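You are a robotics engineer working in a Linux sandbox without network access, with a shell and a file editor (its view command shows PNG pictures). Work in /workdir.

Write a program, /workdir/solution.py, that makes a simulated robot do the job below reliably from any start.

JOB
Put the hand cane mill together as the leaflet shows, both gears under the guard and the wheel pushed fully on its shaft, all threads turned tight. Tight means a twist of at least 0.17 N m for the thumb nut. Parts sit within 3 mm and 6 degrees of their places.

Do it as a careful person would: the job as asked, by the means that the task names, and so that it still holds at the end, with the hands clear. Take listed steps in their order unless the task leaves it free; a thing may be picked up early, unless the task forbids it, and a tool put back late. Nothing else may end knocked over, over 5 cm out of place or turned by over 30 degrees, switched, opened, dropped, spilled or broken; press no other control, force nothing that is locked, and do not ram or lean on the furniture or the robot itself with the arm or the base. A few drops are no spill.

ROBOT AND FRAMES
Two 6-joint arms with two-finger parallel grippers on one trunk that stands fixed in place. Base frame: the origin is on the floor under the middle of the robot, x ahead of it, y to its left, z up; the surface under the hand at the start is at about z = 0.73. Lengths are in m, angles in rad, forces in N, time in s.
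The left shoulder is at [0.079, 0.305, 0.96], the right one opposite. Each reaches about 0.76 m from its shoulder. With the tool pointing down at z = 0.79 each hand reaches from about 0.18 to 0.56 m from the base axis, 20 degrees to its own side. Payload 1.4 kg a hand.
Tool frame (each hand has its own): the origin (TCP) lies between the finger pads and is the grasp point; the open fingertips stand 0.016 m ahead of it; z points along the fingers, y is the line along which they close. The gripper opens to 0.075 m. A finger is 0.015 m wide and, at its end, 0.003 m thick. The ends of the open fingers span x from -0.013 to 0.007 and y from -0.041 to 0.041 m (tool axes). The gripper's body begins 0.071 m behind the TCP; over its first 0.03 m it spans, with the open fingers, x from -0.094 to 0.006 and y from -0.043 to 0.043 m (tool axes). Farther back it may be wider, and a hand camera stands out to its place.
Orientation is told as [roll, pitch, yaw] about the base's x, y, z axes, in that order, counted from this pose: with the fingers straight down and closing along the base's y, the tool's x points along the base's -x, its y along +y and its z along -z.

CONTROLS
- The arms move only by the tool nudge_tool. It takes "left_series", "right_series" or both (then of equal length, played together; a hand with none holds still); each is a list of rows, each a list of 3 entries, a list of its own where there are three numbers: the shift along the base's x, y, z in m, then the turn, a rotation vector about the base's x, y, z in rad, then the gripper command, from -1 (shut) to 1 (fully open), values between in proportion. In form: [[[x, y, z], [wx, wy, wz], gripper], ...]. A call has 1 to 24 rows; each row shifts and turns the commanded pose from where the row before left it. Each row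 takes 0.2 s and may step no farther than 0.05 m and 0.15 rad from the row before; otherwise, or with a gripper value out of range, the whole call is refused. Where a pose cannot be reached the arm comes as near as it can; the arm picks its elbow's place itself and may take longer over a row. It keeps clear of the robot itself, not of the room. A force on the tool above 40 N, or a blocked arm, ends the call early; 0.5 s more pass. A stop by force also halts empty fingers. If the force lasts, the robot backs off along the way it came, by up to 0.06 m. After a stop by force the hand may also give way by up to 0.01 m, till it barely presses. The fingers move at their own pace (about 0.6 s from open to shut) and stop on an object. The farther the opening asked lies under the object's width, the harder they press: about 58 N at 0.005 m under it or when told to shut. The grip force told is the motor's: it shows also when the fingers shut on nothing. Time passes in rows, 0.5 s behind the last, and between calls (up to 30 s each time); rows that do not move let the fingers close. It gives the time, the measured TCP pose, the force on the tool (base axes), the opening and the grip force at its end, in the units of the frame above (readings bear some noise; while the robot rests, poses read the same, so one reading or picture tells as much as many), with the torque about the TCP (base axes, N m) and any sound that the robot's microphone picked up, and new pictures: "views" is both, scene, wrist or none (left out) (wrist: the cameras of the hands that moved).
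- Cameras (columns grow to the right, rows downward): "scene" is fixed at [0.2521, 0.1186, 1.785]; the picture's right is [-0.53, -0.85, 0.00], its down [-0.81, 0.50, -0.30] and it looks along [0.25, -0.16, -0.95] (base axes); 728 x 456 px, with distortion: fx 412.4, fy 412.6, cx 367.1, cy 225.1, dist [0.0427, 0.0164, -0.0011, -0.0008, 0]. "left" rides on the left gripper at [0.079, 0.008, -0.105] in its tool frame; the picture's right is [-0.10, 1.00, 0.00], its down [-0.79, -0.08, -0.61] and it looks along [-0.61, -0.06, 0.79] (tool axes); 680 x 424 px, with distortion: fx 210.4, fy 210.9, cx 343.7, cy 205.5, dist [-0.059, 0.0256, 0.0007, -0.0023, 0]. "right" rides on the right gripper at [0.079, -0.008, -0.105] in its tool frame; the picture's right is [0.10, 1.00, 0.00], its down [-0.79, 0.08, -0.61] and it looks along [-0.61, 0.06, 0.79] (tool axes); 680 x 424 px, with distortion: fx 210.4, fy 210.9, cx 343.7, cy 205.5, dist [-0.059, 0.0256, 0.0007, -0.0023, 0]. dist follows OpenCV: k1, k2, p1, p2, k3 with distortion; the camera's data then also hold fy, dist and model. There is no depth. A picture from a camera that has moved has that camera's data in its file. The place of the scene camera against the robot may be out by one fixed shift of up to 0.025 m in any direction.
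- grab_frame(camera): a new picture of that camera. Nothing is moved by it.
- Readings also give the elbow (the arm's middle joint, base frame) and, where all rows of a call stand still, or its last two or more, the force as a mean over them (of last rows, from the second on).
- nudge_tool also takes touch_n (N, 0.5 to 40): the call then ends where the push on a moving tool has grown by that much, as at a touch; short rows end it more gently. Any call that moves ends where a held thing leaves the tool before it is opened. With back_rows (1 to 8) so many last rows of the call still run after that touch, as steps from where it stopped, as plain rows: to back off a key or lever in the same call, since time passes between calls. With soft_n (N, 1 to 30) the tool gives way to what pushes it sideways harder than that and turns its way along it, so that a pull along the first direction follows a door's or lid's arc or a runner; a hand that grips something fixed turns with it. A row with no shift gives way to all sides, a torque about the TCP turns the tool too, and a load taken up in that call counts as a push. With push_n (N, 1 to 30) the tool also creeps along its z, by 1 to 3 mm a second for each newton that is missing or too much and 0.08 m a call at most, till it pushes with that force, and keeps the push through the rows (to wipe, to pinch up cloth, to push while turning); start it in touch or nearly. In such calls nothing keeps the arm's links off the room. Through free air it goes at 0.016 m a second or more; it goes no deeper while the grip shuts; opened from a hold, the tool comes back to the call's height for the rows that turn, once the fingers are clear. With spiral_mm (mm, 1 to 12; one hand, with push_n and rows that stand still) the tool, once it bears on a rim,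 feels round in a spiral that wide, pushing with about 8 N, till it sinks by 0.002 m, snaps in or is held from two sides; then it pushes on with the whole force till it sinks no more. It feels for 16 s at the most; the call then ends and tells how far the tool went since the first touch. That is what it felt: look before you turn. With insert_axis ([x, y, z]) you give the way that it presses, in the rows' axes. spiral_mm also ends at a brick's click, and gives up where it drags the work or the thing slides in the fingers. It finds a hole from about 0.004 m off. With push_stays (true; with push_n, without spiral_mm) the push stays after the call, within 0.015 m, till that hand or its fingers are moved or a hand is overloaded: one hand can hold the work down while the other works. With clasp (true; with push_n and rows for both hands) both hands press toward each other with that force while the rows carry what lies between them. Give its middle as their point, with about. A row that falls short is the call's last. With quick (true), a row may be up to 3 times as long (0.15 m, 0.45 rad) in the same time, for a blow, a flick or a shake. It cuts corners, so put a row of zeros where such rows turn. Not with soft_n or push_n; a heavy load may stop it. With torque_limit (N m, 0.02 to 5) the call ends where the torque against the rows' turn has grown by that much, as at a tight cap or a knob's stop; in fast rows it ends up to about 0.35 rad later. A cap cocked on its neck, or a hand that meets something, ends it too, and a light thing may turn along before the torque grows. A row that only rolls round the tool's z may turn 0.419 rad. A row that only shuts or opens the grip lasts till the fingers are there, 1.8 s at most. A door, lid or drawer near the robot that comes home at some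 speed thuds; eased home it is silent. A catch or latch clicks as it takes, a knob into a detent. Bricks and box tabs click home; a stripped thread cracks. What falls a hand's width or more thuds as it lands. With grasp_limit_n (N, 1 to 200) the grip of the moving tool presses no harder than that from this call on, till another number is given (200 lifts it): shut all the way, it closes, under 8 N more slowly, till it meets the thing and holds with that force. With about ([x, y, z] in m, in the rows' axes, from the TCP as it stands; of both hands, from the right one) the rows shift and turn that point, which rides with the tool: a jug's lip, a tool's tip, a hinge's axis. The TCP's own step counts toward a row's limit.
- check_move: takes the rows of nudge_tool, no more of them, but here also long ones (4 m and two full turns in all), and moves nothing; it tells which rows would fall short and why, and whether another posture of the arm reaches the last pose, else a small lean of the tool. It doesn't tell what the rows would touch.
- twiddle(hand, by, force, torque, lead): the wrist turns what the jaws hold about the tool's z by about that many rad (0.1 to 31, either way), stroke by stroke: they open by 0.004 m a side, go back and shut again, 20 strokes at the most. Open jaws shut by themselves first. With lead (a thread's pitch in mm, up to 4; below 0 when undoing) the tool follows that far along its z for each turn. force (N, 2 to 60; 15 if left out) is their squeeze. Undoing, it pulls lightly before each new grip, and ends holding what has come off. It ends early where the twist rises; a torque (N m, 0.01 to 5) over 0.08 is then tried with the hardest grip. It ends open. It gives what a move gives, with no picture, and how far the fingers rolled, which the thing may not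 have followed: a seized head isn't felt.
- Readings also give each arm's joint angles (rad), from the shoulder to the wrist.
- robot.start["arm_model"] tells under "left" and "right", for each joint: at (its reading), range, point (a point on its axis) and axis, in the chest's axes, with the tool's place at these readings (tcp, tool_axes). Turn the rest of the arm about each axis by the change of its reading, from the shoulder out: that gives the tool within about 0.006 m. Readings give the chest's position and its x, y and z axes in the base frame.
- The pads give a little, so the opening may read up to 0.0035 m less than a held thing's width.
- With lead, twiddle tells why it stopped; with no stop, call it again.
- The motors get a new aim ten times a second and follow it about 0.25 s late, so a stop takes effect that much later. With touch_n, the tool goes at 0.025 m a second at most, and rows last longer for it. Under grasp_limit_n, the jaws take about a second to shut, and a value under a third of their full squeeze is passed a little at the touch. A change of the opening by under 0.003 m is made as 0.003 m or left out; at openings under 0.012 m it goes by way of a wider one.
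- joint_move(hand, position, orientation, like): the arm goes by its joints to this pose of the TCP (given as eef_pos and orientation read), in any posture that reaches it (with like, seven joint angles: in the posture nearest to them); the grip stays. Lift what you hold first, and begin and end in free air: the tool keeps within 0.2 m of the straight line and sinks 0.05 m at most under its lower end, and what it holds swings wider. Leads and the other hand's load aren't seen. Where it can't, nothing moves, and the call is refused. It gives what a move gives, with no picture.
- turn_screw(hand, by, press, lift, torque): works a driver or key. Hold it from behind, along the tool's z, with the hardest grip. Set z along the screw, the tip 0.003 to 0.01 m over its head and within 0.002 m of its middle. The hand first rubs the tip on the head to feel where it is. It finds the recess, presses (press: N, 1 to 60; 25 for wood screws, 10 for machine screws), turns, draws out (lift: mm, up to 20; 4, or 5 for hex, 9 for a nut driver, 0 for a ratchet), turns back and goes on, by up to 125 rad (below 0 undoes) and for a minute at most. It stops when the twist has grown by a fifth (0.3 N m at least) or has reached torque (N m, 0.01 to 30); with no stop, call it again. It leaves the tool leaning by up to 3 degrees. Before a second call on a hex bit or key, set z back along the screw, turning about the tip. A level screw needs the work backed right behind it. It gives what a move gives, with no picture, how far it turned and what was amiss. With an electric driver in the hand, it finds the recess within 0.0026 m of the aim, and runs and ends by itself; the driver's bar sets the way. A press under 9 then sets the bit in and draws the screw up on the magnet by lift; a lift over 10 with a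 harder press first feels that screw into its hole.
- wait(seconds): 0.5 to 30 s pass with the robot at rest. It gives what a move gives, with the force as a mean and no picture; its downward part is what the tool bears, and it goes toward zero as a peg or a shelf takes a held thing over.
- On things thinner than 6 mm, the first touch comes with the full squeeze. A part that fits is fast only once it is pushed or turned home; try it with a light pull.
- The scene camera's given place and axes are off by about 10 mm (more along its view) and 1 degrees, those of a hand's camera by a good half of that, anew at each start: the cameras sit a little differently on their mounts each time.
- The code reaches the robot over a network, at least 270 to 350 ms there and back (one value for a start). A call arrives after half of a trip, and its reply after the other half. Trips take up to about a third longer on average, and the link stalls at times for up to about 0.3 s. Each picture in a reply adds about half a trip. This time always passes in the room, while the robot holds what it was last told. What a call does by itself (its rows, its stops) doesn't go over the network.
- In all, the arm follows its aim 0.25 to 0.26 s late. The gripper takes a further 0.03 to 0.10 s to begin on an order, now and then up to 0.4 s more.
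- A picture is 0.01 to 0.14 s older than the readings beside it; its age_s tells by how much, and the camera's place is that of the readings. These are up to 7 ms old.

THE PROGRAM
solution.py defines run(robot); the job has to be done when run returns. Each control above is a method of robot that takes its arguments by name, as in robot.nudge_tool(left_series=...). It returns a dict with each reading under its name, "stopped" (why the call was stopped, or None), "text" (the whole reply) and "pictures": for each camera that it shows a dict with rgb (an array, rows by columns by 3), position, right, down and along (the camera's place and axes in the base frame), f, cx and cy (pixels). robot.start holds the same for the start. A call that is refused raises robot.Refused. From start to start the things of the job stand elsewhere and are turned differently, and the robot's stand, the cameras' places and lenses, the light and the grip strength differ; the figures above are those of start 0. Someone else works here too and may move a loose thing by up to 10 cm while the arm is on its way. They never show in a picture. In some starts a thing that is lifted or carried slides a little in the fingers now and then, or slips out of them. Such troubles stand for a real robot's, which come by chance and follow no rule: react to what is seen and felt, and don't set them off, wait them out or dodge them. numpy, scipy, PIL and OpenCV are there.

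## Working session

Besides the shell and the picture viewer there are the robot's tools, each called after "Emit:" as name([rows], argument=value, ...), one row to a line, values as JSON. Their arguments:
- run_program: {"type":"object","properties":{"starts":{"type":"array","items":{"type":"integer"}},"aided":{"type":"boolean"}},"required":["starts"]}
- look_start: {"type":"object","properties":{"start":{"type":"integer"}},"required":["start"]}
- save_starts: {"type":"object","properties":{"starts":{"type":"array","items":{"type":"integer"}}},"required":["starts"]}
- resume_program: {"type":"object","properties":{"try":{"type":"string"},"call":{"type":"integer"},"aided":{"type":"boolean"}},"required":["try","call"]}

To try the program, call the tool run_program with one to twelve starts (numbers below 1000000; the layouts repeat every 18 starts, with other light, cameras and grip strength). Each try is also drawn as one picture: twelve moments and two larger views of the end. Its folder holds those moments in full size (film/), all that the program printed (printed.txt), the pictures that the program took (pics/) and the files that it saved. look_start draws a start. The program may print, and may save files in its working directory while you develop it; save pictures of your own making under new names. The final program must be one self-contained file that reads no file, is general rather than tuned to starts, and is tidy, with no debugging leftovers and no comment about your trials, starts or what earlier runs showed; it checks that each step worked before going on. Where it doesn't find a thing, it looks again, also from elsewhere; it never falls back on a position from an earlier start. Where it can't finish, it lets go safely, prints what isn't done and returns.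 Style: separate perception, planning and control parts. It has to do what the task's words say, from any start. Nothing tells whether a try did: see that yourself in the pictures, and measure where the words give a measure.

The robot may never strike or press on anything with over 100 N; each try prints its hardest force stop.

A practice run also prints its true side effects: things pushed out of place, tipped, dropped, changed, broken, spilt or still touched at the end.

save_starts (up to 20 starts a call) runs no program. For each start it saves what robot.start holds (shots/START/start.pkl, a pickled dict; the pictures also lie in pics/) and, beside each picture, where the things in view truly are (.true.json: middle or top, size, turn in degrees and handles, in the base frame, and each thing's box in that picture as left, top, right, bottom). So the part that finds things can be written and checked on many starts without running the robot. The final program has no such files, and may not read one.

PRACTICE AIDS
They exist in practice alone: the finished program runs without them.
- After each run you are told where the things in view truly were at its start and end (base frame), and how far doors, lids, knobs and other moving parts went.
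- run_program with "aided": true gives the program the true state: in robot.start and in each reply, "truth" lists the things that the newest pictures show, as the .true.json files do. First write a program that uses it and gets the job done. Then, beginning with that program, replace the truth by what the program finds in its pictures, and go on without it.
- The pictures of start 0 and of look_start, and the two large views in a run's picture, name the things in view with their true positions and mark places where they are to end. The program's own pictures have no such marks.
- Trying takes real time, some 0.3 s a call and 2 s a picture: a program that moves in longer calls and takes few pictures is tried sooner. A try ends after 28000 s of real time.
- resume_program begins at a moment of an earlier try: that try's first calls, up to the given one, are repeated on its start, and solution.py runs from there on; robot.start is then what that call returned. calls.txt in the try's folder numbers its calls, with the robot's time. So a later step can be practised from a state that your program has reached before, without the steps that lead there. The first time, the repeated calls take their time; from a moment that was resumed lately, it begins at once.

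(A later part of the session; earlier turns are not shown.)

```bash
cd /workdir && cat src/a_geom.py src/b_models.py
```

```text
"""Puts the hand cane mill together with two soft arms, guided by models fitted to the cameras' pictures."""
import itertools
from collections import namedtuple
from functools import cached_property

import cv2
import numpy as np
from scipy.ndimage import map_coordinates
from scipy.spatial import ConvexHull, cKDTree
from scipy.spatial.transform import Rotation

# ======================================================================================
# Geometry
# ======================================================================================
MM = 1e-3
DEG = np.pi / 180
X, Y, Z = np.eye(3)
SAME = np.eye(4)
TOOL_DOWN = np.diag([-1.0, 1.0, -1.0])
TABLE = 0.73
NEAR_EDGE = 0.18
FAR_ENOUGH = 0.024


def norm(v):
    return np.linalg.norm(v, axis=-1)


def unit(v):
    return v / (norm(v)[..., None] + 1e-12)


def ramp(value, low, high):
    return np.clip((value - low) / (high - low), 0, 1)


def wrap(angle, period=2 * np.pi):
    return (angle + period / 2) % period - period / 2


def skew(v):
    return np.array([[0, -v[2], v[1]], [v[2], 0, -v[0]], [-v[1], v[0], 0]])


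def rot(vector):
    return cv2.Rodrigues(np.array(vector, float))[0]


def turns(axis, angles):
    """Rotation matrices about one unit axis, for an angle or an array of them."""
    K, angles = skew(axis), np.asarray(angles, float)[..., None, None]
    return np.eye(3) + np.sin(angles) * K + (1 - np.cos(angles)) * (K @ K)


def rotvec(R):
    """Rotation vector of a matrix, exact also for very small turns."""
    s = 0.5 * np.array([R[2, 1] - R[1, 2], R[0, 2] - R[2, 0], R[1, 0] - R[0, 1]])
    sine, cosine = norm(s), 0.5 * (np.trace(R) - 1)
    if cosine < -0.9:
        return cv2.Rodrigues(np.ascontiguousarray(R))[0].ravel()
    return s * (np.arctan2(sine, cosine) / sine if sine > 1e-9 else 1.0)


def aligning(a, b):
    """The smallest rotation that takes direction a to direction b."""
    a, b = unit(np.asarray(a, float)), unit(np.asarray(b, float))
    axis = np.cross(a, b)
    if norm(axis) < 1e-6:
        axis = np.cross(a, X if abs(a[0]) < 0.9 else Y)
    return rot(unit(axis) * np.arccos(np.clip(a @ b, -1, 1)))


def orthonormal(R):
    u, _, vt = np.linalg.svd(R)
    return u @ vt


def pose(p=(0, 0, 0), R=np.eye(3)):
    p, R = np.asarray(p, float), np.asarray(R, float)
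    T = np.zeros(np.broadcast_shapes(p.shape[:-1], R.shape[:-2]) + (4, 4))
    T[..., :3, :3], T[..., :3, 3], T[..., 3, 3] = R, p, 1
    return T


def flat_pose(x, y, z, yaw=0.0):
    return pose((x, y, z), turns(Z, yaw))


def mm_pose(x, y, z, R=np.eye(3)):
    return pose(np.array([x, y, z]) * MM, R)


def inv(T):
    R = np.swapaxes(T[..., :3, :3], -1, -2)
    return pose(-(R @ T[..., :3, 3:])[..., 0], R)


def apply(T, points):
    """Points moved by a pose; by each of them if T is an array of poses."""
    shift = T[:3, 3] if T.ndim == 2 else T[..., None, :3, 3]
    return np.asarray(points) @ np.swapaxes(T[..., :3, :3], -1, -2) + shift


def shifted(T, shift):
    return pose(T[..., :3, 3] + shift, T[..., :3, :3])


def stepped(T, step):
    """The pose shifted by step[:3] and turned by step[3:], both in its own axes."""
    return T @ pose(step[:3], rot(step[3:]))


def step_between(A, B):
    D = inv(A) @ B
    return np.r_[D[:3, 3], rotvec(D[:3, :3])]


def blend(A, B, share):
    return stepped(A, share * step_between(A, B))


def carried(T):
    """Maps a step of a parent to the step of a child that sits at T in it."""
    R = T[:3, :3].T
    return np.block([[R, -R @ skew(T[:3, 3])], [np.zeros((3, 3)), R]])


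def heading(T):
    return np.arctan2(T[1, 0], T[0, 0])


def scatter(shift, turn, R=np.eye(3)):
    """Covariance of a step, from deviations in mm and degrees along axes that R takes the step's axes to."""
    sigma = np.r_[np.ones(3) * shift * MM, np.ones(3) * turn * DEG]
    B = np.kron(np.eye(2), R)
    return B.T @ np.diag(sigma ** 2) @ B


def square_root(covariance):
    values, vectors = np.linalg.eigh(covariance)
    return vectors * np.sqrt(np.maximum(values, 0))


def thinned(points, spacing):
    return points[np.sort(np.unique(np.round(points / spacing).astype(int), axis=0, return_index=True)[1])]


# Convex solids are given by their corners, in millimetres.
def box(x0, x1, y0, y1, z0, z1):
    return np.array(list(itertools.product((x0, x1), (y0, y1), (z0, z1))), float)


def block(x0, x1, y0, y1, z0, z1, bevel, drop):
    """A box whose top edges are chamfered."""
    top = box(x0 + bevel, x1 - bevel, y0 + bevel, y1 - bevel, z1, z1)[::2]
    return np.vstack([box(x0, x1, y0, y1, z0, z1 - drop), top])


def lathe(profile, axis=2, at=(0, 0, 0), sides=24, phase=0.0, arc=None):
    """A convex body of revolution from (radius, height) pairs."""
    angles = phase + np.arange(sides) * 2 * np.pi / sides if arc is None else np.linspace(*arc, sides // 2 + 1)
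    rings = [np.c_[r * np.cos(angles), r * np.sin(angles), np.full(len(angles), h)] for r, h in profile]
    return np.roll(np.vstack(rings), axis - 2, axis=1) + at


def basin(x, y, radius, wall, floor, height, fillet=0.0):
    """The floor and the wall pieces of a dish with round corners, and with a round heel if a fillet is given."""
    heel = [(radius - fillet * (1 - np.sin(a)), fillet * (1 - np.cos(a))) for a in np.linspace(0, np.pi / 2, 5)]
    section = (heel if fillet else [(radius - wall, 0), (radius, 0)]) + [(radius, height), (radius - wall, height)]
    ring = [np.array([[i * (x - radius) + r * np.cos(a), j * (y - radius) + r * np.sin(a), z] for r, z in section])
            for k, (i, j) in enumerate(((1, 1), (-1, 1), (-1, -1), (1, -1)))
            for a in np.linspace(k, k + 1, 5) * np.pi / 2]
    inner = np.array([piece[0] for piece in ring])
    return [np.vstack([inner, inner + Z * floor])] + [np.vstack([ring[i - 1], ring[i]]) for i in range(len(ring))]


def turned(points, angle, axis=Z):
    return points @ turns(axis, angle).T


def painted(paint, solids):
    return [(solid, paint) for solid in solids]


class Shape:
    """A union of painted convex solids less some cut-outs."""

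    def __init__(self, solids, cuts=(), step=1.5):
        self.corners = [np.asarray(v, float) * MM for v, _ in solids]
        self.paints = np.array([paint for _, paint in solids])
        self.hulls = [ConvexHull(v) for v in self.corners + [np.asarray(v, float) * MM for v in cuts]]
        self.faces = [np.unique(h.equations.round(7), axis=0) for h in self.hulls]
        planes = np.tile([0.0, 0.0, 0.0, -1.0], (len(self.faces), max(map(len, self.faces)), 1))
        for padded, face in zip(planes, self.faces):
            padded[:len(face)] = face
        self.planes, self.cut_planes = planes[:len(solids)], planes[len(solids):]
        self.centres = np.array([(v.min(0) + v.max(0)) / 2 for v in self.corners])
        self.radii = np.array([norm(v - c).max() for v, c in zip(self.corners, self.centres)])
        self.vertices = np.vstack(self.corners)
        self.low, self.high = self.vertices.min(0), self.vertices.max(0)
        self.middle = (self.low + self.high) / 2
        self.radius = norm(self.vertices - self.middle).max()
        self.step = step * MM
        self.skins = {}

    @cached_property
    def edges(self):
        """Points along the creases and along the seams of round faces, which can become silhouettes."""
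        rows = []
        for index, hull in enumerate(self.hulls):
            for f, (triangle, neighbours) in enumerate(zip(hull.simplices, hull.neighbors)):
                for k, g in enumerate(neighbours):
                    na, nb = hull.equations[f, :3], hull.equations[g, :3]
                    if g > f and na @ nb < 0.9995:
                        a, b = hull.points[triangle[k - 1]], hull.points[triangle[k - 2]]
                        count = int(round(norm(a - b) / self.step + 0.3))
                        rows += [(*(a + (b - a) * (i + 0.5) / count), *(b - a), *na, *nb, index) for i in range(count)]
        rows = np.array(rows)
        points, along, na, nb, solid = rows[:, :3], unit(rows[:, 3:6]), rows[:, 6:9], rows[:, 9:12], rows[:, 12]
        smooth, whole = (na * nb).sum(1) > 0.9, solid < len(self.corners)
        filled = np.mean([self.contains(points + 0.15 * MM * (na * np.cos(a) + np.cross(along, na) * np.sin(a)))
                          for a in (np.arange(24) + 0.5) * np.pi / 12], axis=0)
        crease = (abs(filled - 0.5) > 0.05) & (filled > 0.02) & (filled < 0.98)
        keep = np.where(smooth, (filled < 0.52) & (filled > 0.3) & whole, crease)
        paints = self.paints[np.where(whole, solid, 0).astype(int)]
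        return Edges(points[keep], along[keep], np.stack([na, nb], axis=1)[keep], smooth[keep], paints[keep])

    @cached_property
    def marks(self):
        """Points well inside the solids, with their paints."""
        rows = [np.c_[c + 0.65 * (v - c), np.full(len(v), paint)]
                for v, c, paint in zip(self.corners, (v.mean(0) for v in self.corners), self.paints)]
        return thinned(np.vstack(rows), self.radius / 5)

    def skin(self, spacing):
        """Points all over the solids' surfaces, about spacing millimetres apart."""
        if spacing not in self.skins:
            points = [self.vertices]
            for hull in self.hulls[:len(self.corners)]:
                for corners in hull.points[hull.simplices]:
                    count = int(1.5 * norm(corners - np.roll(corners, 1, 0)).max() / (spacing * MM)) + 1
                    i, j = np.triu_indices(count + 1)
                    points.append(np.c_[i, j - i, count - j] / count @ corners)
            self.skins[spacing] = thinned(np.vstack(points), spacing * MM)
        return self.skins[spacing]

    def contains(self, points):
        inside = np.zeros(len(points), bool)
        for planes, centre, radius in zip(self.planes, self.centres, self.radii):
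            near = np.flatnonzero(((points - centre) ** 2).sum(1) <= radius ** 2)
            inside[near] |= (points[near] @ planes[:, :3].T + planes[:, 3]).max(1) < 0
        for planes in self.cut_planes:
            inside &= (points @ planes[:, :3].T + planes[:, 3]).max(1) > 0
        return inside

    @cached_property
    def field(self):
        """Origin, cell size and values of a grid of distances from the solids."""
        cell = max(1.5 * MM, self.radius / 70)
        origin = self.low - FAR_ENOUGH
        values = np.full(np.ceil((self.high + FAR_ENOUGH - origin) / cell).astype(int) + 1, FAR_ENOUGH, np.float32)
        for corners, faces in zip(self.corners, self.faces):
            low, high = corners.min(0), corners.max(0)
            part = tuple(slice(int((a - FAR_ENOUGH - o) / cell), int((b + FAR_ENOUGH - o) / cell) + 1)
                         for a, b, o in zip(low, high, origin))
            x, y, z = axes = [(o + i * cell).astype(np.float32) for o, i in zip(origin, np.ogrid[part])]
            outside = np.sqrt(sum((v - np.clip(v, a, b)) ** 2 for v, a, b in zip(axes, low, high)))
            depth = np.where(outside > 0, outside, -1).astype(np.float32)
            for a, b, c, d in faces.astype(np.float32):
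                np.maximum(depth, a * x + b * y + (c * z + d), out=depth)
            np.minimum(values[part], depth, out=values[part])
        return origin, cell, values

    def distance(self, points):
        """Each point's distance from the solids, negative inside and FAR_ENOUGH at most."""
        origin, cell, values = self.field
        return map_coordinates(values, ((points - origin) / cell).T, order=1, cval=FAR_ENOUGH)

    def cast(self, origin, rays, shrink=0.0):
        """Distance along each unit ray to the first solid (inf for none), and that solid's paint."""
        reach, paint = np.full(len(rays), np.inf), np.zeros(len(rays), int)
        to = self.middle - origin
        near = np.flatnonzero(to @ to - np.maximum(rays @ to, 0) ** 2 < self.radius ** 2)
        if len(near):
            to = self.centres - origin
            i, j = np.nonzero((to ** 2).sum(1) - np.maximum(rays[near] @ to.T, 0) ** 2 < self.radii ** 2)
            i = near[i]
            height = (self.planes[..., :3] @ origin + self.planes[..., 3] + shrink)[j]
            rate = (self.planes[j, :, :3] @ rays[i, :, None])[..., 0] + 1e-12
            t = -height / rate
            enter = np.where(rate < 0, t, 0).max(1)
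            hit = np.flatnonzero((enter > 0) & (enter < np.where(rate > 0, t, np.inf).min(1)))
            hit = hit[np.argsort(-enter[hit])]
            reach[i[hit]], paint[i[hit]] = enter[hit], self.paints[j[hit]]
        return reach, paint


Edges = namedtuple('Edges', 'points along normals smooth paints')


# ======================================================================================
# Models of the kit, of the robot and of the job (millimetres)
# ======================================================================================
NONE, BLUE, BRASS, RED, YELLOW, BLACK, STEEL, WOOD, WHITE = range(9)
TRAY_FLOOR = 6 * MM
FRAME_BASE = 15.9 * MM
HALF_TURNS = {name: turns(axis, np.pi) for name, axis in zip('xyz', (X, Y, Z))}


def frame_shape():
    """The rollers lie along x, the wheel goes at +x, the guard at -x and the chute at -y."""
    base = np.vstack([box(-100 + i, 100 - i, -85 + i, 85 - i, 4.7 + j, 15.9 - j)
                      for i, j in ((0, 2), (0.15, 1.23), (0.59, 0.59), (1.23, 0.15), (2, 0))])
    side = [block(45.2, 61.1, 15.5, 33.1, 15.9, 137.2, 1.4, 4.4), block(45.2, 61.1, -33.1, -15.5, 15.9, 137.2, 1.4, 4.4),
            box(45.2, 61.1, -15.5, 15.5, 15.9, 42.1), box(-30.1, 30.1, 51.7, 55.8, 15.9, 21.9)]
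    side += [np.array([[x, k * y, z] for x in (49.1, 57.2) for y, z in ((33.1, 15.9), (60, 15.9), (33.1, 85.2))])
             for k in (1, -1)]
    rest = [box(-12.1, 12.1, -83.2, -59, 15.9, 34), block(-83.7, -64, -27.4, 27.4, 15.9, 29.4, 1.9, 6),
            box(-94.4, -90.9, -31, 31, 15.9, 26)]
    studs = [lathe([(3, 137.2), (3, 159)], at=(k * 53.1, k * 24, 0), sides=16) for k in (1, -1)]
    return Shape(painted(BLUE, [base] + side + [turned(v, np.pi) for v in side] + rest) + painted(STEEL, studs),
                 [box(-5.3, 5.3, -76.4, -65.8, 15.9, 34)])


def bearing_shape(height, grooves):
    h = height / 2
    solids = [box(-8.44, 8.44, -14.85, 14.85, -h, h), box(8.44, 11.28, -19.87, 19.87, -h, h),
              box(-11.28, -8.44, -19.87, 19.87, -h, h)]
    groove = lathe([(7.57, -11.28), (7.57, 11.28)], axis=0, at=(0, 0, h), arc=(np.pi, 2 * np.pi))
    return Shape(painted(BRASS, solids), [groove, turned(groove, np.pi, X)][:grooves])


def roller_shape(long):
    steel = [lathe([(22.7, -40), (22.7, 40)], axis=0, sides=32), lathe([(6.95, -68.5), (6.95, -40)], axis=0),
             lathe([(6.95, 40), (6.95, 68)], axis=0)]
    if long:
        steel.append(lathe([(7, 68), (7, 92), (5, 95)], axis=0, sides=6))
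    return Shape(painted(STEEL, steel) + [(lathe([(24.5, -77.7), (24.5, -68.5)], axis=0, sides=32), BLACK)])


def plate_shape():
    return Shape(painted(BLUE, [box(-63.1, 63.1, -33, 33, 0, 7.8), box(-23.3, 23.3, -5.45, 5.45, 7.8, 22.2)]),
                 [lathe([(3.7, 0), (3.7, 7.8)], at=(k * 53.1, k * 24, 0), sides=16) for k in (1, -1)])


def nut_shape():
    return Shape(painted(RED, [lathe([(7.9, 0), (7.9, 11)]), lathe([(12.35, 11), (12.35, 26.3)])]),
                 [lathe([(3.1, 0), (3.1, 26.3)], sides=16)])


def guard_shape():
    walls = [box(-11, -8, -31, 31, 0, 129), box(-8, 11, -31, -28, 0, 129), box(-8, 11, 28, 31, 0, 129),
             box(-8, 11, -28, 28, 126, 129)]
    return Shape(painted(YELLOW, walls) + [(lathe([(5.8, 129), (5.8, 143.6)], at=(-2.4, 0, 0)), BLACK)])


def chute_shape():
    return Shape(painted(STEEL, [box(-5, 5, -5, 5, 0, 60.5), box(-17.6, 17.6, -22, 40, 60.5, 62.7),
                                 box(-17.6, -15.6, -22, 40, 62.7, 78), box(15.6, 17.6, -22, 40, 62.7, 78)]))


def wheel_shape():
    a = np.arange(16) * np.pi / 8
    section = np.c_[56.2 + 5.85 * np.cos(a), 0 * a, 5.85 + 5.85 * np.sin(a)]
    rim = [turned(np.vstack([section, turned(section, 10 * DEG)]), i * 10 * DEG) for i in range(36)]
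    spokes = [turned(lathe([(4, 10.5), (4, 56.2)], axis=0, at=(0, 0, 5.85), sides=16), i * 60 * DEG) for i in range(6)]
    handle = lathe([(7.7, 10.3), (9, 51.7), (6, 58.1)], at=(52.1, 0, 0))
    return Shape(painted(RED, rim + spokes + [lathe([(12.5, 0), (12.5, 24)])]) + [(handle, WOOD)],
                 [lathe([(7.1, 0), (7.1, 24)], sides=6)])


def tray_shape(roller_x, stands):
    wood, cuts = [], []
    for x in (roller_x - 53.1, roller_x + 53.1):
        wood += [box(x - 4.8, x + 4.8, -49, -21, 6, 29), box(x - 4.8, x + 4.8, -49, -43, 29, 37.7),
                 box(x - 4.8, x + 4.8, -27, -21, 29, 37.7)]
    if stands:
        wood += [box(85.5, 110.5, -52.7, -27.7, 6, 21.7), box(66.8, 82.5, 68.6, 123.4, 6, 17.8),
                 box(54, 56.7, 64.2, 127.8, 6, 15.8)]
        cuts = [box(92.5, 103.5, -45.7, -34.7, 6, 21.7)]
    return Shape(painted(WHITE, basin(150, 165.1, 11.2, 4, 6, 13.1)) + painted(WOOD, wood), cuts, step=2.5)


Grip = namedtuple('Grip', 'centre axis width cost')


def grips(xs, ys, zs, axis, width, cost=0.0):
    """Places where the fingers can close along axis, on a grid of centres."""
    return [Grip(np.array(c, float) * MM, axis, width * MM, cost) for c in itertools.product(xs, ys, zs)]


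def round_grips(centres, spin, width, cost=0.0):
    """Places where the fingers can close on a round body from any side."""
    across = X if spin[0] == 0 else Y
    return [Grip(np.array(c, float) * MM, turns(spin, a) @ across, width * MM, cost)
            for c in centres for a in np.arange(0, 180, 15) * DEG]


class Kind:
    """What is known of one kind of thing: its shape, mass, grips, symmetries and the sides it can lie on."""

    def __init__(self, name, shape, mass=0.0, grips=(), twins=(), spin=None, beds=(), odd_beds=()):
        self.name, self.shape, self.mass, self.grips, self.spin = name, shape, mass, grips, spin
        self.twins = pose(R=np.array([np.eye(3)] + [HALF_TURNS[axis] for axis in twins]))
        if spin is not None:
            self.twins = pose(R=turns(spin, np.arange(24) * 15 * DEG))
        self.beds = [self._lying_on(down) for down in beds]
        self.every_bed = self.beds + [self._lying_on(down) for down in odd_beds]
        self.paint = shape.paints[0]

    def _lying_on(self, down):
        """The pose on the plane z = 0, with the middle over the origin, on the face that looks most nearly down."""
        faces = ConvexHull(self.shape.vertices).equations
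        face = faces[np.argmax(faces[:, :3] @ np.asarray(down, float))]
        R = aligning(face[:3], -Z)
        return pose(np.r_[-(R @ self.shape.middle)[:2], -face[3]], R)


def bearing_kind(name, height, grooves, twins, beds):
    levels = np.linspace(5 - height / 2, height / 2 - 5, 3 if height < 30 else 5)
    places = (grips([0], [0], levels, X, 22.6) + grips([0], [-9, 9], levels, X, 22.6, 0.3)
              + grips([0], [0], levels, Y, 39.7, 1.5) + grips([0], [-11, 11], [0], Z, height, 1.0))
    return Kind(name, bearing_shape(height, grooves), height * 0.005, places, twins, beds=beds)


def roller_kind(name, long):
    places = round_grips([(0, 0, 0), (-7, 0, 0)], X, 45) + round_grips([(7, 0, 0), (-14, 0, 0)], X, 45, 0.5)
    return Kind(name, roller_shape(long), 0.5, places, spin=X, odd_beds=[(0.02, 0, -1)])


FRAME = Kind('frame', frame_shape(), 2.2, odd_beds=[-Z], grips=(
    grips([-53.1, 53.1], [-24.3, 24.3], [112], X, 16) + grips([-53.1, 53.1], [-24.3, 24.3], [112], Y, 17.6)))
HALF = bearing_kind('half bearing', 23.6, 1, 'z', [-Z, Z, X, Y])
DOUBLE = bearing_kind('double bearing', 45.7, 2, 'xyz', [-Z, X, Y])
SHORT = roller_kind('short roller', False)
LONG = roller_kind('long roller', True)
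PAN = Kind('juice pan', Shape(painted(STEEL, basin(42.2, 49.5, 8, 1.3, 2.5, 19.4, 3.3))), 0.1, twins='z', beds=[-Z, Z],
           grips=grips([-41.3, 41.3], [-32, -16, 0, 16, 32], [12, 15], X, 2) + grips([0], [-48.6, 48.6], [12, 15], Y, 2))
PLATE = Kind('top plate', plate_shape(), 0.2, twins='z', beds=[-Z], odd_beds=[(0, 0.46, 0.89)], grips=(
    grips([-8, 0, 8], [0], [18.5, 20, 21.5], Y, 10.9) + grips([-20, 0, 20], [0], [6], Y, 66, 1.0)))
NUT = Kind('thumb nut', nut_shape(), 0.01, spin=Z, beds=[-Z, Z], odd_beds=[(1, 0, -0.4)], grips=(
    round_grips([(0, 0, 18)], Z, 24.7) + grips([0], [0], [13], Z, 26.3, 1.0)))
GUARD = Kind('gear guard', guard_shape(), 0.1, beds=[-Z, -X, X, Y, -Y], grips=(
    round_grips([(-2.4, 0, 137.5), (-2.4, 0, 140)], Z, 11.6) + grips([0], [0], [70, 100, 120], Y, 62, 0.3)
    + grips([0], [-26, 26], [70, 100, 122], X, 22, 0.6)))
CHUTE = Kind('feed chute', chute_shape(), 0.05, beds=[(0, 1, -0.58), (0, -1, -0.28), (1, 0, -0.21), (-1, 0, -0.21)],
             odd_beds=[Z, X, -X], grips=(
    grips([0], [-12, 0, 12, 26], [69], X, 35.2) + grips([0], [0], [32, 44], X, 10, 0.7)
    + grips([0], [0], [32, 44], Y, 10, 0.7) + grips([-14, 14], [-12, 9, 30], [69.2], Z, 17.5, 0.7)
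    + grips([-12, 12], [9], [66], Y, 62, 1.2)))
WHEEL = Kind('hand wheel', wheel_shape(), 0.25, beds=[-Z], odd_beds=[(-0.4, 0, 0.9)], grips=(
    round_grips([(0, 0, 18), (0, 0, 20.5)], Z, 25) + round_grips([(52.1, 0, 45)], Z, 17.6, 2.5)))
LEFT_TRAY = Kind('left tray', tray_shape(-40.2, True), odd_beds=[-Z])
RIGHT_TRAY = Kind('right tray', tray_shape(-15, False), odd_beds=[-Z])

# The trays' compartments: where the parts are looked for first.
KIT = {LEFT_TRAY: [(HALF, mm_pose(100, -113.5, 17.9)), (DOUBLE, mm_pose(35, -113.5, 28.9)),
                   (HALF, mm_pose(-30, -113.5, 17.9, HALF_TURNS['x'])), (NUT, mm_pose(-95, -113.5, 6)),
                   (SHORT, mm_pose(-40.2, -35, 36.3)), (PAN, mm_pose(-65, 80, 6)), (GUARD, mm_pose(71, 96, 6)),
                   (CHUTE, mm_pose(98, -40.2, 6))],
       RIGHT_TRAY: [(HALF, mm_pose(-100, -113.5, 17.9)), (DOUBLE, mm_pose(-35, -113.5, 28.9)),
                    (HALF, mm_pose(30, -113.5, 17.9, HALF_TURNS['x'])), (NUT, mm_pose(94.5, -113.5, 6)),
                    (LONG, mm_pose(-15, -35, 36.3, turns(X, 22 * DEG))),
                    (PLATE, mm_pose(84, 80, 6, turns(Z, 90 * DEG))), (WHEEL, mm_pose(-58, 85, 6, turns(Z, 150 * DEG)))]}

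# The hand, in the tool's frame. A finger is given by its sections: z, front x, back x, inner y, outer y.
FINGER_SECTIONS = [(8.6, 9.2, -1.9, -1.2, 1.3), (-16.1, 8.6, -24.8, -0.6, 6.0), (-39.1, 8.9, -43.5, 0, 16.0),
                   (-52.4, 8.6, -66.4, 0, 21.3), (-58.1, 9.1, -88.5, 0, 22.5), (-64.8, 9.1, -88.5, 0, 22.5)]
PAD = np.array([0, 0, 6]) * MM
FINGERTIP = np.array([2, 0, 15]) * MM
EYE = np.array([79, 0, -105]) * MM
FULL_OPENING = 0.075


def finger_shape(side, sections):
    rings = [box(back, front, side * inner, side * outer, z, z)[::2] for z, front, back, inner, outer in sections]
    return Shape(painted(BLACK, [np.vstack(pair) for pair in zip(rings, rings[1:])]))


FINGERS = [finger_shape(side, FINGER_SECTIONS) for side in (1, -1)]
FINGER_BLADES = [finger_shape(side, FINGER_SECTIONS[:4]) for side in (1, -1)]
FINGER_HULLS = [finger_shape(side, [(15, 7, -3, 0, 3), (8.6, 9.2, -8, 0, 3.3)]
                             + [(z, f, b, 0, o) for z, f, b, _, o in FINGER_SECTIONS[1:]]) for side in (1, -1)]
PALM = Shape(painted(BLACK, [box(-93, 6, -43, 43, -90, -71), box(-90, 9, -30, 30, -71, -59),
                             box(-92, -72, -20, 20, -112, -90), lathe([(29, -90), (29, -195)], at=(-44, 0, 0), sides=16)]))
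CAMERA_STALK = Shape(painted(BLACK, [box(-16, 80, -12, 12, -138, -120), box(66, 106, -26, 26, -138, -96)]))
ARM_LINKS = [Shape(painted(WHITE, [lathe([(50, -45), (50, 310)], sides=8)])),
             Shape(painted(WHITE, [lathe([(62, -45), (62, 60), (42, 250)], sides=8)])),
             Shape(painted(BLACK, [lathe([(37, -42), (37, 42)], axis=1, sides=8), box(-90, -20, -33, 33, 0, 108)]))]
ROBOT_BEAM = Shape(painted(BLACK, [box(0, 160, -560, 560, 790, 895)]))


def hand_solids(tool, opening, fingers=FINGERS):
    return [(shape, tool @ pose(Y * side * opening / 2)) for shape, side in zip(fingers, (1, -1))] + [(PALM, tool)]


# The leaflet: each part's seat in the frame. A part comes in by way of lead, meets the seat's mouth depth before it is
# home, and is let go at one of the offsets in release (the first is best), as the fingers do not fit everywhere.
Seat = namedtuple('Seat', 'kind pose lead depth release lean', defaults=[[(0, 0, 0)], 180])
UP_SIDE_DOWN = HALF_TURNS['x']
THREAD_PITCH, NUT_TORQUE = 1.0, 0.28
SLIDES = [(0, 0, 0), (0, 0, 6), (0, 0, 12), (0, 0, 18)]
LEAFLET = [Seat(PAN, mm_pose(0, 0, 15.9), [(0, 105, 24), (0, 92, 12), (0, 45, 11)], 0, [(0, 22, 8), (0, 34, 8)]),
           Seat(HALF, mm_pose(53.1, 0, 53.9), [(0, 0, 112)], 95.1, SLIDES),
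           Seat(HALF, mm_pose(-53.1, 0, 53.9), [(0, 0, 112)], 95.1, SLIDES),
           Seat(SHORT, mm_pose(0, 0, 65.5), [(0, 0, 105)], 22, [(0, 0, 0), (0, 0, 4), (0, 0, 8)]),
           Seat(DOUBLE, mm_pose(53.1, 0, 88.8), [(0, 0, 88)], 71.2, SLIDES[:2]),
           Seat(DOUBLE, mm_pose(-53.1, 0, 88.8), [(0, 0, 88)], 71.2, SLIDES[:2]),
           Seat(LONG, mm_pose(0, 0, 111.5), [(0, 0, 60)], 22),
           Seat(HALF, mm_pose(53.1, 0, 123.7, UP_SIDE_DOWN), [(0, 0, 42)], 25.3, [(0, 0, 12), (0, 0, 15)]),
           Seat(HALF, mm_pose(-53.1, 0, 123.7, UP_SIDE_DOWN), [(0, 0, 42)], 25.3, [(0, 0, 12), (0, 0, 15)]),
           Seat(PLATE, mm_pose(0, 0, 137.2), [(0, 0, 38)], 21.8),
           Seat(NUT, mm_pose(53.1, 24, 145), [(0, 0, 30)], 14, lean=2),
           Seat(NUT, mm_pose(-53.1, -24, 145), [(0, 0, 30)], 14, lean=2),
           Seat(CHUTE, mm_pose(0, -71.1, 15.9), [(0, -22, 32), (0, 0, 24)], 18.1),
           Seat(GUARD, mm_pose(-77.8, 0, 15.9), [(-34, 0, 22), (0, 0, 19)], 13.5),
           Seat(WHEEL, mm_pose(68, 0, 111.5, turns(Y, 90 * DEG)), [(42, 0, 0)], 27)]
```

```bash
cd /workdir && cat src/c_vision.py src/d_chain.py src/e_estimate.py
```

```text
# ======================================================================================
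# Perception: pictures, and the fitting of models to their edges
# ======================================================================================
RANDOM = np.random.default_rng(0)


class Picture:
    """A picture with its lens, its colour gradients and each paint's likelihood for every pixel."""

    def __init__(self, data, balance=(1, 1, 1)):
        self.focal = np.array([data['f'], data['fy']], np.float32)
        self.centre = np.array([data['cx'], data['cy']], np.float32)
        self.dist = [float(k) for k in data['dist']]
        self.rgb = np.asarray(data['rgb'])
        self.height, self.width = self.rgb.shape[:2]
        self.field = 1.02 * np.hypot(self.width, self.height) / 2 / self.focal[0]
        image = cv2.GaussianBlur(self.rgb.astype(np.float32) / 255, (0, 0), 0.6)
        self.slope_x = cv2.Scharr(image, -1, 1, 0, scale=1 / 32)
        self.slope_y = cv2.Scharr(image, -1, 0, 1, scale=1 / 32)
        self.level = cv2.blur(image.max(2), (5, 5)) + 0.15
        self.paints = self._paint_likelihoods(image * np.float32(balance))

    @staticmethod
    def _paint_likelihoods(image):
        hue, saturation, value = cv2.split(cv2.cvtColor(image, cv2.COLOR_RGB2HSV))

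        def tone(middle, full, none, grey, strong):
            return ramp(abs((hue - middle + 180) % 360 - 180), none, full) * ramp(saturation, grey, strong)

        lit = ramp(value, 0.04, 0.10)
        return {BLUE: tone(212, 15, 30, 0.12, 0.28) * lit,
                BRASS: tone(32, 9, 15, 0.48, 0.62) * lit,
                RED: tone(356, 12, 22, 0.35, 0.5) * lit,
                YELLOW: tone(52, 7, 13, 0.4, 0.58) * lit,
                BLACK: ramp(value, 0.42, 0.25) * ramp(saturation * value, 0.12, 0.06)}

    @cached_property
    def grain(self):
        """Each pixel's edge as a vector at twice its normal's angle, of length 1 for a clear edge."""
        gx, gy = self.slope_x, self.slope_y
        field = np.dstack([(gx * gx - gy * gy).sum(2), 2 * (gx * gy).sum(2)]) / self.level[..., None] ** 2
        return cv2.GaussianBlur(field / (norm(field)[..., None] + 0.045 ** 2), (0, 0), 0.8)

    def project(self, points):
        """Pixels of points in the camera's frame."""
        depth = np.maximum(points[..., 2], 1e-3)
        x, y = points[..., 0] / depth, points[..., 1] / depth
        k1, k2, p1, p2, k3 = self.dist
        r2 = np.minimum(x * x + y * y, 9)
        gain = 1 + r2 * (k1 + r2 * (k2 + r2 * k3)) + 2 * (p1 * y + p2 * x)
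        return np.stack([x * gain + p2 * r2, y * gain + p1 * r2], axis=-1) * self.focal + self.centre

    def rays(self, pixels):
        """Unit rays in the camera's frame."""
        K = np.array([[self.focal[0], 0, self.centre[0]], [0, self.focal[1], self.centre[1]], [0, 0, 1]])
        xy = cv2.undistortPoints(np.asarray(pixels, float).reshape(-1, 1, 2), K, np.array(self.dist))[:, 0]
        return unit(np.c_[xy, np.ones(len(xy))])

    def shows(self, points, border=3):
        pixels = self.project(points)
        return ((points[..., 2] > 0.02) & (np.hypot(points[..., 0], points[..., 1]) < self.field * points[..., 2])
                & (pixels > border).all(-1) & (pixels < [self.width - 1 - border, self.height - 1 - border]).all(-1))

    @staticmethod
    def sample(image, pixels):
        """The image at pixels of the shape (rows, columns, 2)."""
        return cv2.remap(image, np.ascontiguousarray(pixels, np.float32), None, cv2.INTER_LINEAR)


def first_hits(solids, rays, shrink=0.0):
    """Distance and paint of what each camera ray meets; solids lists (shape, pose in the camera's frame)."""
    reach, paint = np.full(len(rays), np.inf), np.zeros(len(rays), int)
    for shape, T in solids:
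        r, p = shape.cast(-T[:3, :3].T @ T[:3, 3], rays @ T[:3, :3], shrink)
        paint, reach = np.where(r < reach, p, paint), np.minimum(r, reach)
    return reach, paint


class Outline:
    """The visible edge points of a model that sits at local in a root, with the picture's edges near each."""

    def __init__(self, picture, shape, root, local, solids, spacing=3.0, most=400):
        self.picture, edges, T = picture, shape.edges, root @ local
        middle = apply(T, shape.middle)
        self.solids = [(s, P) for s, P in solids if self._overlap(middle, shape.radius, apply(P, s.middle), s.radius)]
        points = apply(T, edges.points)
        facing = np.einsum('nkd,nd->nk', edges.normals, points @ T[:3, :3])
        index = np.flatnonzero(picture.shows(points) & (~edges.smooth | (facing[:, 0] * facing[:, 1] < 0)))
        points = points[index]
        tangent = picture.project(points + edges.along[index] @ T[:3, :3].T * 1e-4) - picture.project(points)
        length = norm(tangent) * shape.step / 1e-4
        spacing = max(spacing, length.sum() / (2 * most))
        keep = np.diff(np.floor(np.cumsum(np.minimum(length, spacing)) / spacing + 1e-6), prepend=0) > 0
        keep[keep] = first_hits(self.solids, unit(points[keep]), 0.25 * MM)[0] > norm(points[keep]) - 0.3 * MM
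        points, index = points[keep], index[keep]
        self.count, self.own = len(index), edges.paints[index]
        self.normal = unit(tangent[keep]) @ np.array([[0, 1.0], [-1.0, 0]])
        moved = picture.project(points[:, None] + np.vstack([np.zeros(3), root[:3, :3].T * 1e-5]))
        self.pixels = moved[:, 0]
        slope = ((moved[:, 1:] - moved[:, :1]) * self.normal[:, None]).sum(2) / 1e-5
        self.gradient = np.c_[slope, np.cross(apply(local, edges.points[index]), slope)]
        self.noise = np.hypot(0.45, 0.15 * MM * norm(slope))

    @staticmethod
    def _overlap(a, ra, b, rb):
        cones = np.arcsin(np.minimum([ra / norm(a), rb / norm(b)], 1))
        return cones.max() > 1.5 or np.arccos(np.clip(unit(a) @ unit(b), -1, 1)) < cones.sum() + 0.02

    def search(self, window, rim_only=False):
        """Looks along each point's normal for edges that have the right paints on their two sides."""
        picture, normal, self.window = self.picture, self.normal, window
        offsets = np.arange(-window - 3, window + 4, dtype=float)
        line = self.pixels[:, None] + offsets[:, None] * normal[:, None]
        gx, gy = picture.sample(picture.slope_x, line), picture.sample(picture.slope_y, line)
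        nx, ny = normal[:, None, :1], normal[:, None, 1:]
        across, lengthwise = norm(gx * nx + gy * ny), norm(gx * ny - gy * nx)
        strength = np.maximum(across - 1.2 * lengthwise, 0) / (picture.sample(picture.level, line) + 1e-6)
        before, here, after = across[:, 2:-4], across[:, 3:-3], across[:, 4:-2]
        strength = strength[:, 3:-3] ** 2
        weight = strength / (strength + 0.035 ** 2) * ((here > before) & (here >= after))
        beside = picture.rays(np.vstack([self.pixels - 1.5 * normal, self.pixels + 1.5 * normal]))
        sides = first_hits(self.solids, beside)[1].reshape(2, -1) == self.own
        self.rim = sides[0] != sides[1]
        for paint in set(self.own) & set(picture.paints):
            rows = self.own == paint
            likely = picture.sample(picture.paints[paint], line[rows])
            for side, seen in zip(sides, (likely[:, 1:-5], likely[:, 5:-1])):
                weight[rows] *= np.where(side[rows, None], 0.15 + 0.85 * seen, 1 - 0.8 * seen)
        if rim_only:
            weight *= self.rim[:, None]
        place = offsets[3:-3] + np.clip(0.5 * (after - before) / (2 * here - before - after + 1e-9), -0.5, 0.5)
        best = np.argsort(-weight, axis=1)[:, :min(8, 2 + window // 2)]
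        self.found, self.weight = np.take_along_axis(place, best, 1), np.take_along_axis(weight, best, 1)


class Matches:
    """The outlines of one rigid group in some pictures, taken together."""

    def __init__(self, outlines, spread, rim_only):
        self.outlines = outlines
        self.gradient, self.noise = self._all('gradient'), self._all('noise')
        self.blur = np.sqrt((self.gradient @ spread * self.gradient).sum(1).mean())
        self.window = int(np.clip(3 * self.blur + 2, 4, 48))
        for outline in outlines:
            outline.search(self.window, rim_only)
        self.found, self.weight, self.rim = self._all('found'), self._all('weight'), self._all('rim')

    def _all(self, name):
        return np.concatenate([getattr(outline, name) for outline in self.outlines])

    def match(self, step, sigma):
        """For each point, how far the picture's edge lies beyond it after the step, and the confidence in that."""
        gap = self.found - (self.gradient @ step)[:, None]
        share = self.weight * np.exp(-0.5 * (gap / sigma) ** 2)
        total = share.sum(1)
        return (share * gap).sum(1) / (total + 1e-9), total / (total + 0.15)

    def best_step(self, covariance, tries=480):
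        """The step, drawn from a Gaussian, that lays the outlines best on the pictures' edges."""
        root = square_root(covariance)
        some = slice(None, None, len(self.found) // 350 + 1)
        gradient, span = (self.gradient[some] @ root).astype(np.float32), 4 * self.window
        grid = np.arange(span + 1, dtype=np.float32) / 2 - self.window
        gaps = (self.found[some, :, None].astype(np.float32) - grid) ** 2
        rows = np.arange(len(gradient)) * (span + 1)
        mean, spread = np.zeros(6), np.eye(6) * 1.3
        for _ in range(9):
            sigma = np.float32(max(0.9, 0.35 * np.sqrt(((gradient @ spread) ** 2).sum(1).mean())))
            table = np.log1p((self.weight[some, :, None] * np.exp(gaps / (-2 * sigma ** 2))).max(1) / 0.2)
            table[:, [0, -1]] = 0
            steps = mean + RANDOM.standard_normal((tries, 6)) @ spread.T
            steps[0] = mean
            at = np.clip(2 * steps.astype(np.float32) @ gradient.T + span / 2 + 0.5, 0, span).astype(int)
            score = table.ravel()[at + rows].sum(1) - 1.0 * (steps ** 2).sum(1)
            elite = steps[np.argsort(-score)[:tries // 20]]
            mean = elite.mean(0)
            spread = np.linalg.cholesky(0.85 * np.cov(elite.T) + 0.1 * spread @ spread.T)
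            if sigma <= 0.91:
                break
        return root @ mean


View = namedtuple('View', 'picture camera solids')
Fit = namedtuple('Fit', 'pose information pull score count')
NO_FIT = Fit(None, None, None, 0.0, 0)


def in_camera(view, skip=()):
    """The view's solids in its camera's frame, without those that belong to the owners in skip."""
    return [(shape, inv(view.camera) @ T) for owner, shape, T in view.solids if owner not in skip]


def fit(views, members, T, covariance, skip=(), rim_only=False):
    """Fits a rigid group of (shape, local pose), thought to be at T give or take the covariance, to the views.

    The result holds the best pose, the normal equations of the pictures' evidence on a step from there, and the share
    of the group's edge points that the pictures bear out.
    """
    others, now, spread = [in_camera(view, skip) for view in views], T, covariance
    for rounds_left in (3, 2, 1, 0):
        outlines = []
        for view, solids in zip(views, others):
            root = inv(view.camera) @ now
            solids = solids + [(shape, root @ local) for shape, local in members]
            outlines += [Outline(view.picture, shape, root, local, solids) for shape, local in members]
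        outlines = [outline for outline in outlines if outline.count > 3]
        if sum(outline.count for outline in outlines) < 12:
            return NO_FIT
        matches = Matches(outlines, spread, rim_only)
        if matches.blur < 1.0 or not rounds_left:
            break
        now = stepped(now, matches.best_step(spread))
        spread = spread * max(0.2, 0.7 / matches.blur) ** 2
    start, step, G = step_between(T, now), np.zeros(6), matches.gradient
    for sigma in (1.6, 1.3, 1.1, 1.0, 0.9, 0.8, 0.8):
        gap, confidence = matches.match(step, sigma)
        weight = confidence / matches.noise ** 2 * min(1.0, 40 * len(views) / (confidence.sum() + 1e-9))
        information = G.T @ (G * weight[:, None])
        pull = G.T @ (weight * gap) + information @ (start + step)
        step = covariance @ np.linalg.solve(np.eye(6) + information @ covariance, pull) - start
    counts = np.where(matches.rim, 1.0, 0.0 if rim_only else 0.6)
    score = counts @ matches.match(step, 0.8)[1] / (counts.sum() + 1e-9)
    return Fit(stepped(now, step), information, pull - information @ (start + step), score, len(counts))


# ======================================================================================
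# Kinematics
# ======================================================================================
class Chain:
    """One arm: a turning base, three pitch joints, and a wrist that swings sideways and rolls."""
    JOINTS = [0, 1, 3, 4, 5, 6]

    def __init__(self, model, chest):
        self.mirrored = model['axis'][0][2] > 0
        at, points = self.posture(model['at']), np.array(model['point'])[self.JOINTS]
        self.low, self.high = np.sort([self.posture(limits) for limits in np.transpose(model['range'])], axis=0)
        self.base = chest @ pose(np.r_[points[0, :2], points[1, 2]])
        self.shoulder = norm(points[1, :2] - points[0, :2])
        self.upper, self.fore = norm(points[2] - points[1]), norm(points[3] - points[2])
        outward = turns(Z, -at[0]) @ X
        forearm = points[3] - points[2]
        self.kink = at[1] + at[2] - np.arctan2(forearm @ outward, forearm[2])
        pitch = at[1:4].sum()
        down = outward * np.sin(pitch) + Z * np.cos(pitch)
        self.drop = (points[4] - points[3]) @ down
        self.tcp = np.array(model['tool_axes']) @ (model['tcp'] - points[3] - self.drop * down)
        self.low[2] = self.kink + 10 * DEG

    def posture(self, readings):
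        """The joint angles, counted alike for both arms."""
        q = np.array(readings)[self.JOINTS]
        return q * [-1, 1, 1, 1, -1, -1] + [0, 0, 0, 0, np.pi, 0] if self.mirrored else q

    def links(self, q):
        """Poses of the upper arm, the forearm, the wrist and the tool; q may be an array of postures."""
        q = np.moveaxis(q, -1, 0)
        T = self.base @ pose(R=turns(Z, -q[0])) @ pose(X * self.shoulder, turns(Y, q[1]))
        fore = T @ pose(Z * self.upper, turns(Y, q[2] - self.kink))
        wrist = fore @ pose(Z * self.fore, turns(Y, q[3] + self.kink))
        tool = wrist @ pose(Z * self.drop, turns(X, np.pi / 2 - q[4]) @ turns(Z, -q[5])) @ pose(self.tcp)
        return T, fore, wrist, tool

    def tool(self, q):
        return self.links(q)[3]

    def solve(self, T):
        """The joint angles for tool poses; NaN where the arm is too short."""
        T = inv(self.base) @ T
        wrist = T[..., :3, 3] - T[..., :3, :3] @ self.tcp
        azimuth = np.arctan2(wrist[..., 1], wrist[..., 0])
        R = turns(Z, -azimuth) @ T[..., :3, :3]
        pitch = np.arctan2(R[..., 0, 2], R[..., 2, 2]) % (2 * np.pi)
        out = norm(wrist[..., :2]) - self.shoulder - self.drop * np.sin(pitch)
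        up = wrist[..., 2] - self.drop * np.cos(pitch)
        cosine = (out ** 2 + up ** 2 - self.upper ** 2 - self.fore ** 2) / (2 * self.upper * self.fore)
        bend = np.arccos(np.where(abs(cosine) <= 1, cosine, np.nan))
        lift = np.arctan2(out, up) - np.arctan2(self.fore * np.sin(bend), self.upper + self.fore * np.cos(bend))
        return np.stack([-azimuth, lift, bend + self.kink, pitch - lift - bend - self.kink,
                         np.pi / 2 + np.arcsin(np.clip(R[..., 1, 2], -1, 1)),
                         np.arctan2(-R[..., 1, 0], R[..., 1, 1])], axis=-1)

    def room(self, q):
        """How far each joint is from its nearer limit."""
        return np.nan_to_num(np.minimum(q - self.low, self.high - q), nan=-1)

    def strain(self, q):
        """A cost that grows toward the joints' limits, the stretched elbow and the wrist's singular posture."""
        room = self.room(q) - np.array([0, 0, 10, 0, 8, 0]) * DEG
        return np.where(room.min(-1) > 4 * DEG, (ramp(room, 26 * DEG, 4 * DEG) ** 2).sum(-1), np.inf)

    def jacobian(self, q):
        """The tool's step, in its own axes, for a turn of each joint."""
        T = self.tool(q + np.vstack([np.zeros(6), 1e-5 * np.eye(6)]))
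        return np.array([step_between(T[0], t) for t in T[1:]]).T / 1e-5

    def gravity(self, q, load):
        """The torque of the arm's own weight, and of a load at the tool, about each joint."""
        upper, fore, wrist, tool = self.links(q + np.vstack([np.zeros(6), 1e-5 * np.eye(6)]))
        masses = [(1.5, upper, Z * self.upper / 2), (1.0, fore, Z * self.fore / 2), (0.45, wrist, (-0.04, 0, 0.074)),
                  (0.4, tool, -self.tcp), (0.6, tool, (-0.035, 0, -0.09)), (load, tool, (0, 0, 0))]
        energy = sum(9.81 * mass * (T[:, 2, :3] @ np.asarray(at, float) + T[:, 2, 3]) for mass, T, at in masses)
        return (energy[0] - energy[1:]) / 1e-5


# ======================================================================================
# Perception: one joint estimate of the arms' errors, the cameras' places and the things' poses
# ======================================================================================
class Estimate:
    """An extended Kalman filter whose state is the errors of a tree of nodes."""

    def __init__(self):
        self.nodes, self.covariance = [], np.zeros((0, 0))

    def add(self, node, covariance):
        size = len(self.covariance)
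        self.covariance = np.pad(self.covariance, (0, len(covariance)))
        self.covariance[size:, size:] = covariance
        self.nodes.append(node)
        return slice(size, size + len(covariance))

    def relation(self, a, b):
        """The pose of node b in node a (None is the base), and the gradient of its step by the state."""
        if a is None:
            return b.pose, b.gradient()
        T = inv(a.pose) @ b.pose
        return T, b.gradient() - carried(T) @ a.gradient()

    def doubt(self, a, b):
        H = self.relation(a, b)[1]
        return H @ self.covariance @ H.T

    def correct(self, a, b, information, pull, floor):
        """Takes in normal equations on the step of b in a, trusting them no further than the covariance floor."""
        H = self.relation(a, b)[1]
        cross = self.covariance @ H.T
        gain = cross @ np.linalg.inv(np.eye(6) + information @ (H @ cross + floor))
        change = gain @ pull
        self.covariance -= gain @ information @ cross.T
        self.covariance = (self.covariance + self.covariance.T) / 2
        for node in self.nodes:
            node.absorb(change[node.rows])

    def fade(self, rows, keep, covariance):
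        """Keeps a share of what is known of some rows, and adds fresh doubt."""
        self.covariance[rows] *= np.reshape(keep, (-1, 1))
        self.covariance[:, rows] *= keep
        self.covariance[rows, rows] += covariance


class Node:
    """Something that is fixed at an uncertain pose in its parent."""

    def __init__(self, estimate, parent, local, covariance):
        self.estimate, self.parent, self.local = estimate, parent, local
        self.rows = estimate.add(self, covariance)

    @property
    def pose(self):
        return self.local if self.parent is None else self.parent.pose @ self.local

    def gradient(self):
        size = len(self.estimate.covariance)
        J = np.zeros((6, size)) if self.parent is None else carried(self.local) @ self.parent.gradient()
        J[:, self.rows] += np.eye(6)
        return J

    def absorb(self, step):
        self.local = stepped(self.local, step)

    def loosen(self, covariance):
        self.estimate.fade(self.rows, 1.0, covariance)

    def reset(self, parent, local, covariance):
        self.parent, self.local = parent, local
        self.estimate.fade(self.rows, 0.0, covariance)

    def move_to(self, parent):
        """Hands the node to another parent without moving it."""
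        self.local, H = self.estimate.relation(parent, self)
        self.parent, P = parent, self.estimate.covariance
        P[self.rows] = H @ P
        P[:, self.rows] = P @ H.T


class Tool:
    """A hand's true pose. Each joint is off its reading by an offset, its give, its lash and a passing wobble."""
    DEVIATIONS = np.array([[0.5, 0.5, 0.6, 1.8, 1.8, 1.8], [0.05, 0.04, 0.06, 0.35, 0.35, 0.35],
                           [0.1, 0.2, 0.2, 0.3, 0.3, 0.3], [0.09, 0.07, 0.09, 0.2, 0.2, 0.25]]) * DEG

    def __init__(self, estimate, chain):
        self.estimate, self.chain = estimate, chain
        self.errors = np.zeros((4, 6))
        self.rows = estimate.add(self, np.diag(self.DEVIATIONS.ravel() ** 2))
        self.q, self.load, self.opening = None, 0.0, FULL_OPENING
        outward = turns(Z, np.sign(chain.base[1, 3]) * 32 * DEG)
        self.home = chain.solve(pose(chain.base[:3, 3] * (1, 1, 0) + outward @ (0.25, 0, 0.97), outward @ TOOL_DOWN))

    def follow(self, q, opening):
        """Takes in the joints' readings after a move."""
        if self.q is not None:
            keep = np.exp(-norm(q - self.q) / 0.7)
            self.errors[3] *= keep
            wobble = slice(self.rows.stop - 6, self.rows.stop)
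            self.estimate.fade(wobble, keep, np.diag(self.DEVIATIONS[3] ** 2 * (1 - keep ** 2)))
        self.q, self.opening, self.factors = q, opening, self._factors(q)
        self.absorb(np.zeros(24))

    def _factors(self, q):
        torque = self.chain.gravity(q, self.load)
        return np.array([np.ones(6), torque, np.tanh(torque / 0.05), np.ones(6)])

    def absorb(self, change):
        self.errors = self.errors + change.reshape(4, 6)
        self.posture = self.q + (self.errors * self.factors).sum(0)
        self.pose = self.chain.tool(self.posture)

    def gradient(self):
        J = np.zeros((6, len(self.estimate.covariance)))
        J[:, self.rows] = np.tile(self.chain.jacobian(self.posture), 4) * self.factors.ravel()
        return J

    def reading_for(self, posture):
        """What the joints read when the arm truly is in this posture."""
        errors = self.errors * self._factors(posture)
        return posture - errors[:3].sum(0) - errors[3] * np.exp(-norm(posture - self.posture) / 0.7)

    def solids(self, posture=None):
        links = self.chain.links(self.posture if posture is None else posture)
        return hand_solids(links[3], self.opening) + [(CAMERA_STALK, links[3])] + list(zip(ARM_LINKS, links))


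class Body(Node):
    """A thing of the job. It is lost while its pose is unknown."""

    def __init__(self, estimate, kind):
        super().__init__(estimate, None, SAME, np.zeros((6, 6)))
        self.kind, self.lost, self.seat = kind, True, None

    @property
    def held(self):
        return isinstance(self.parent, Tool)
```

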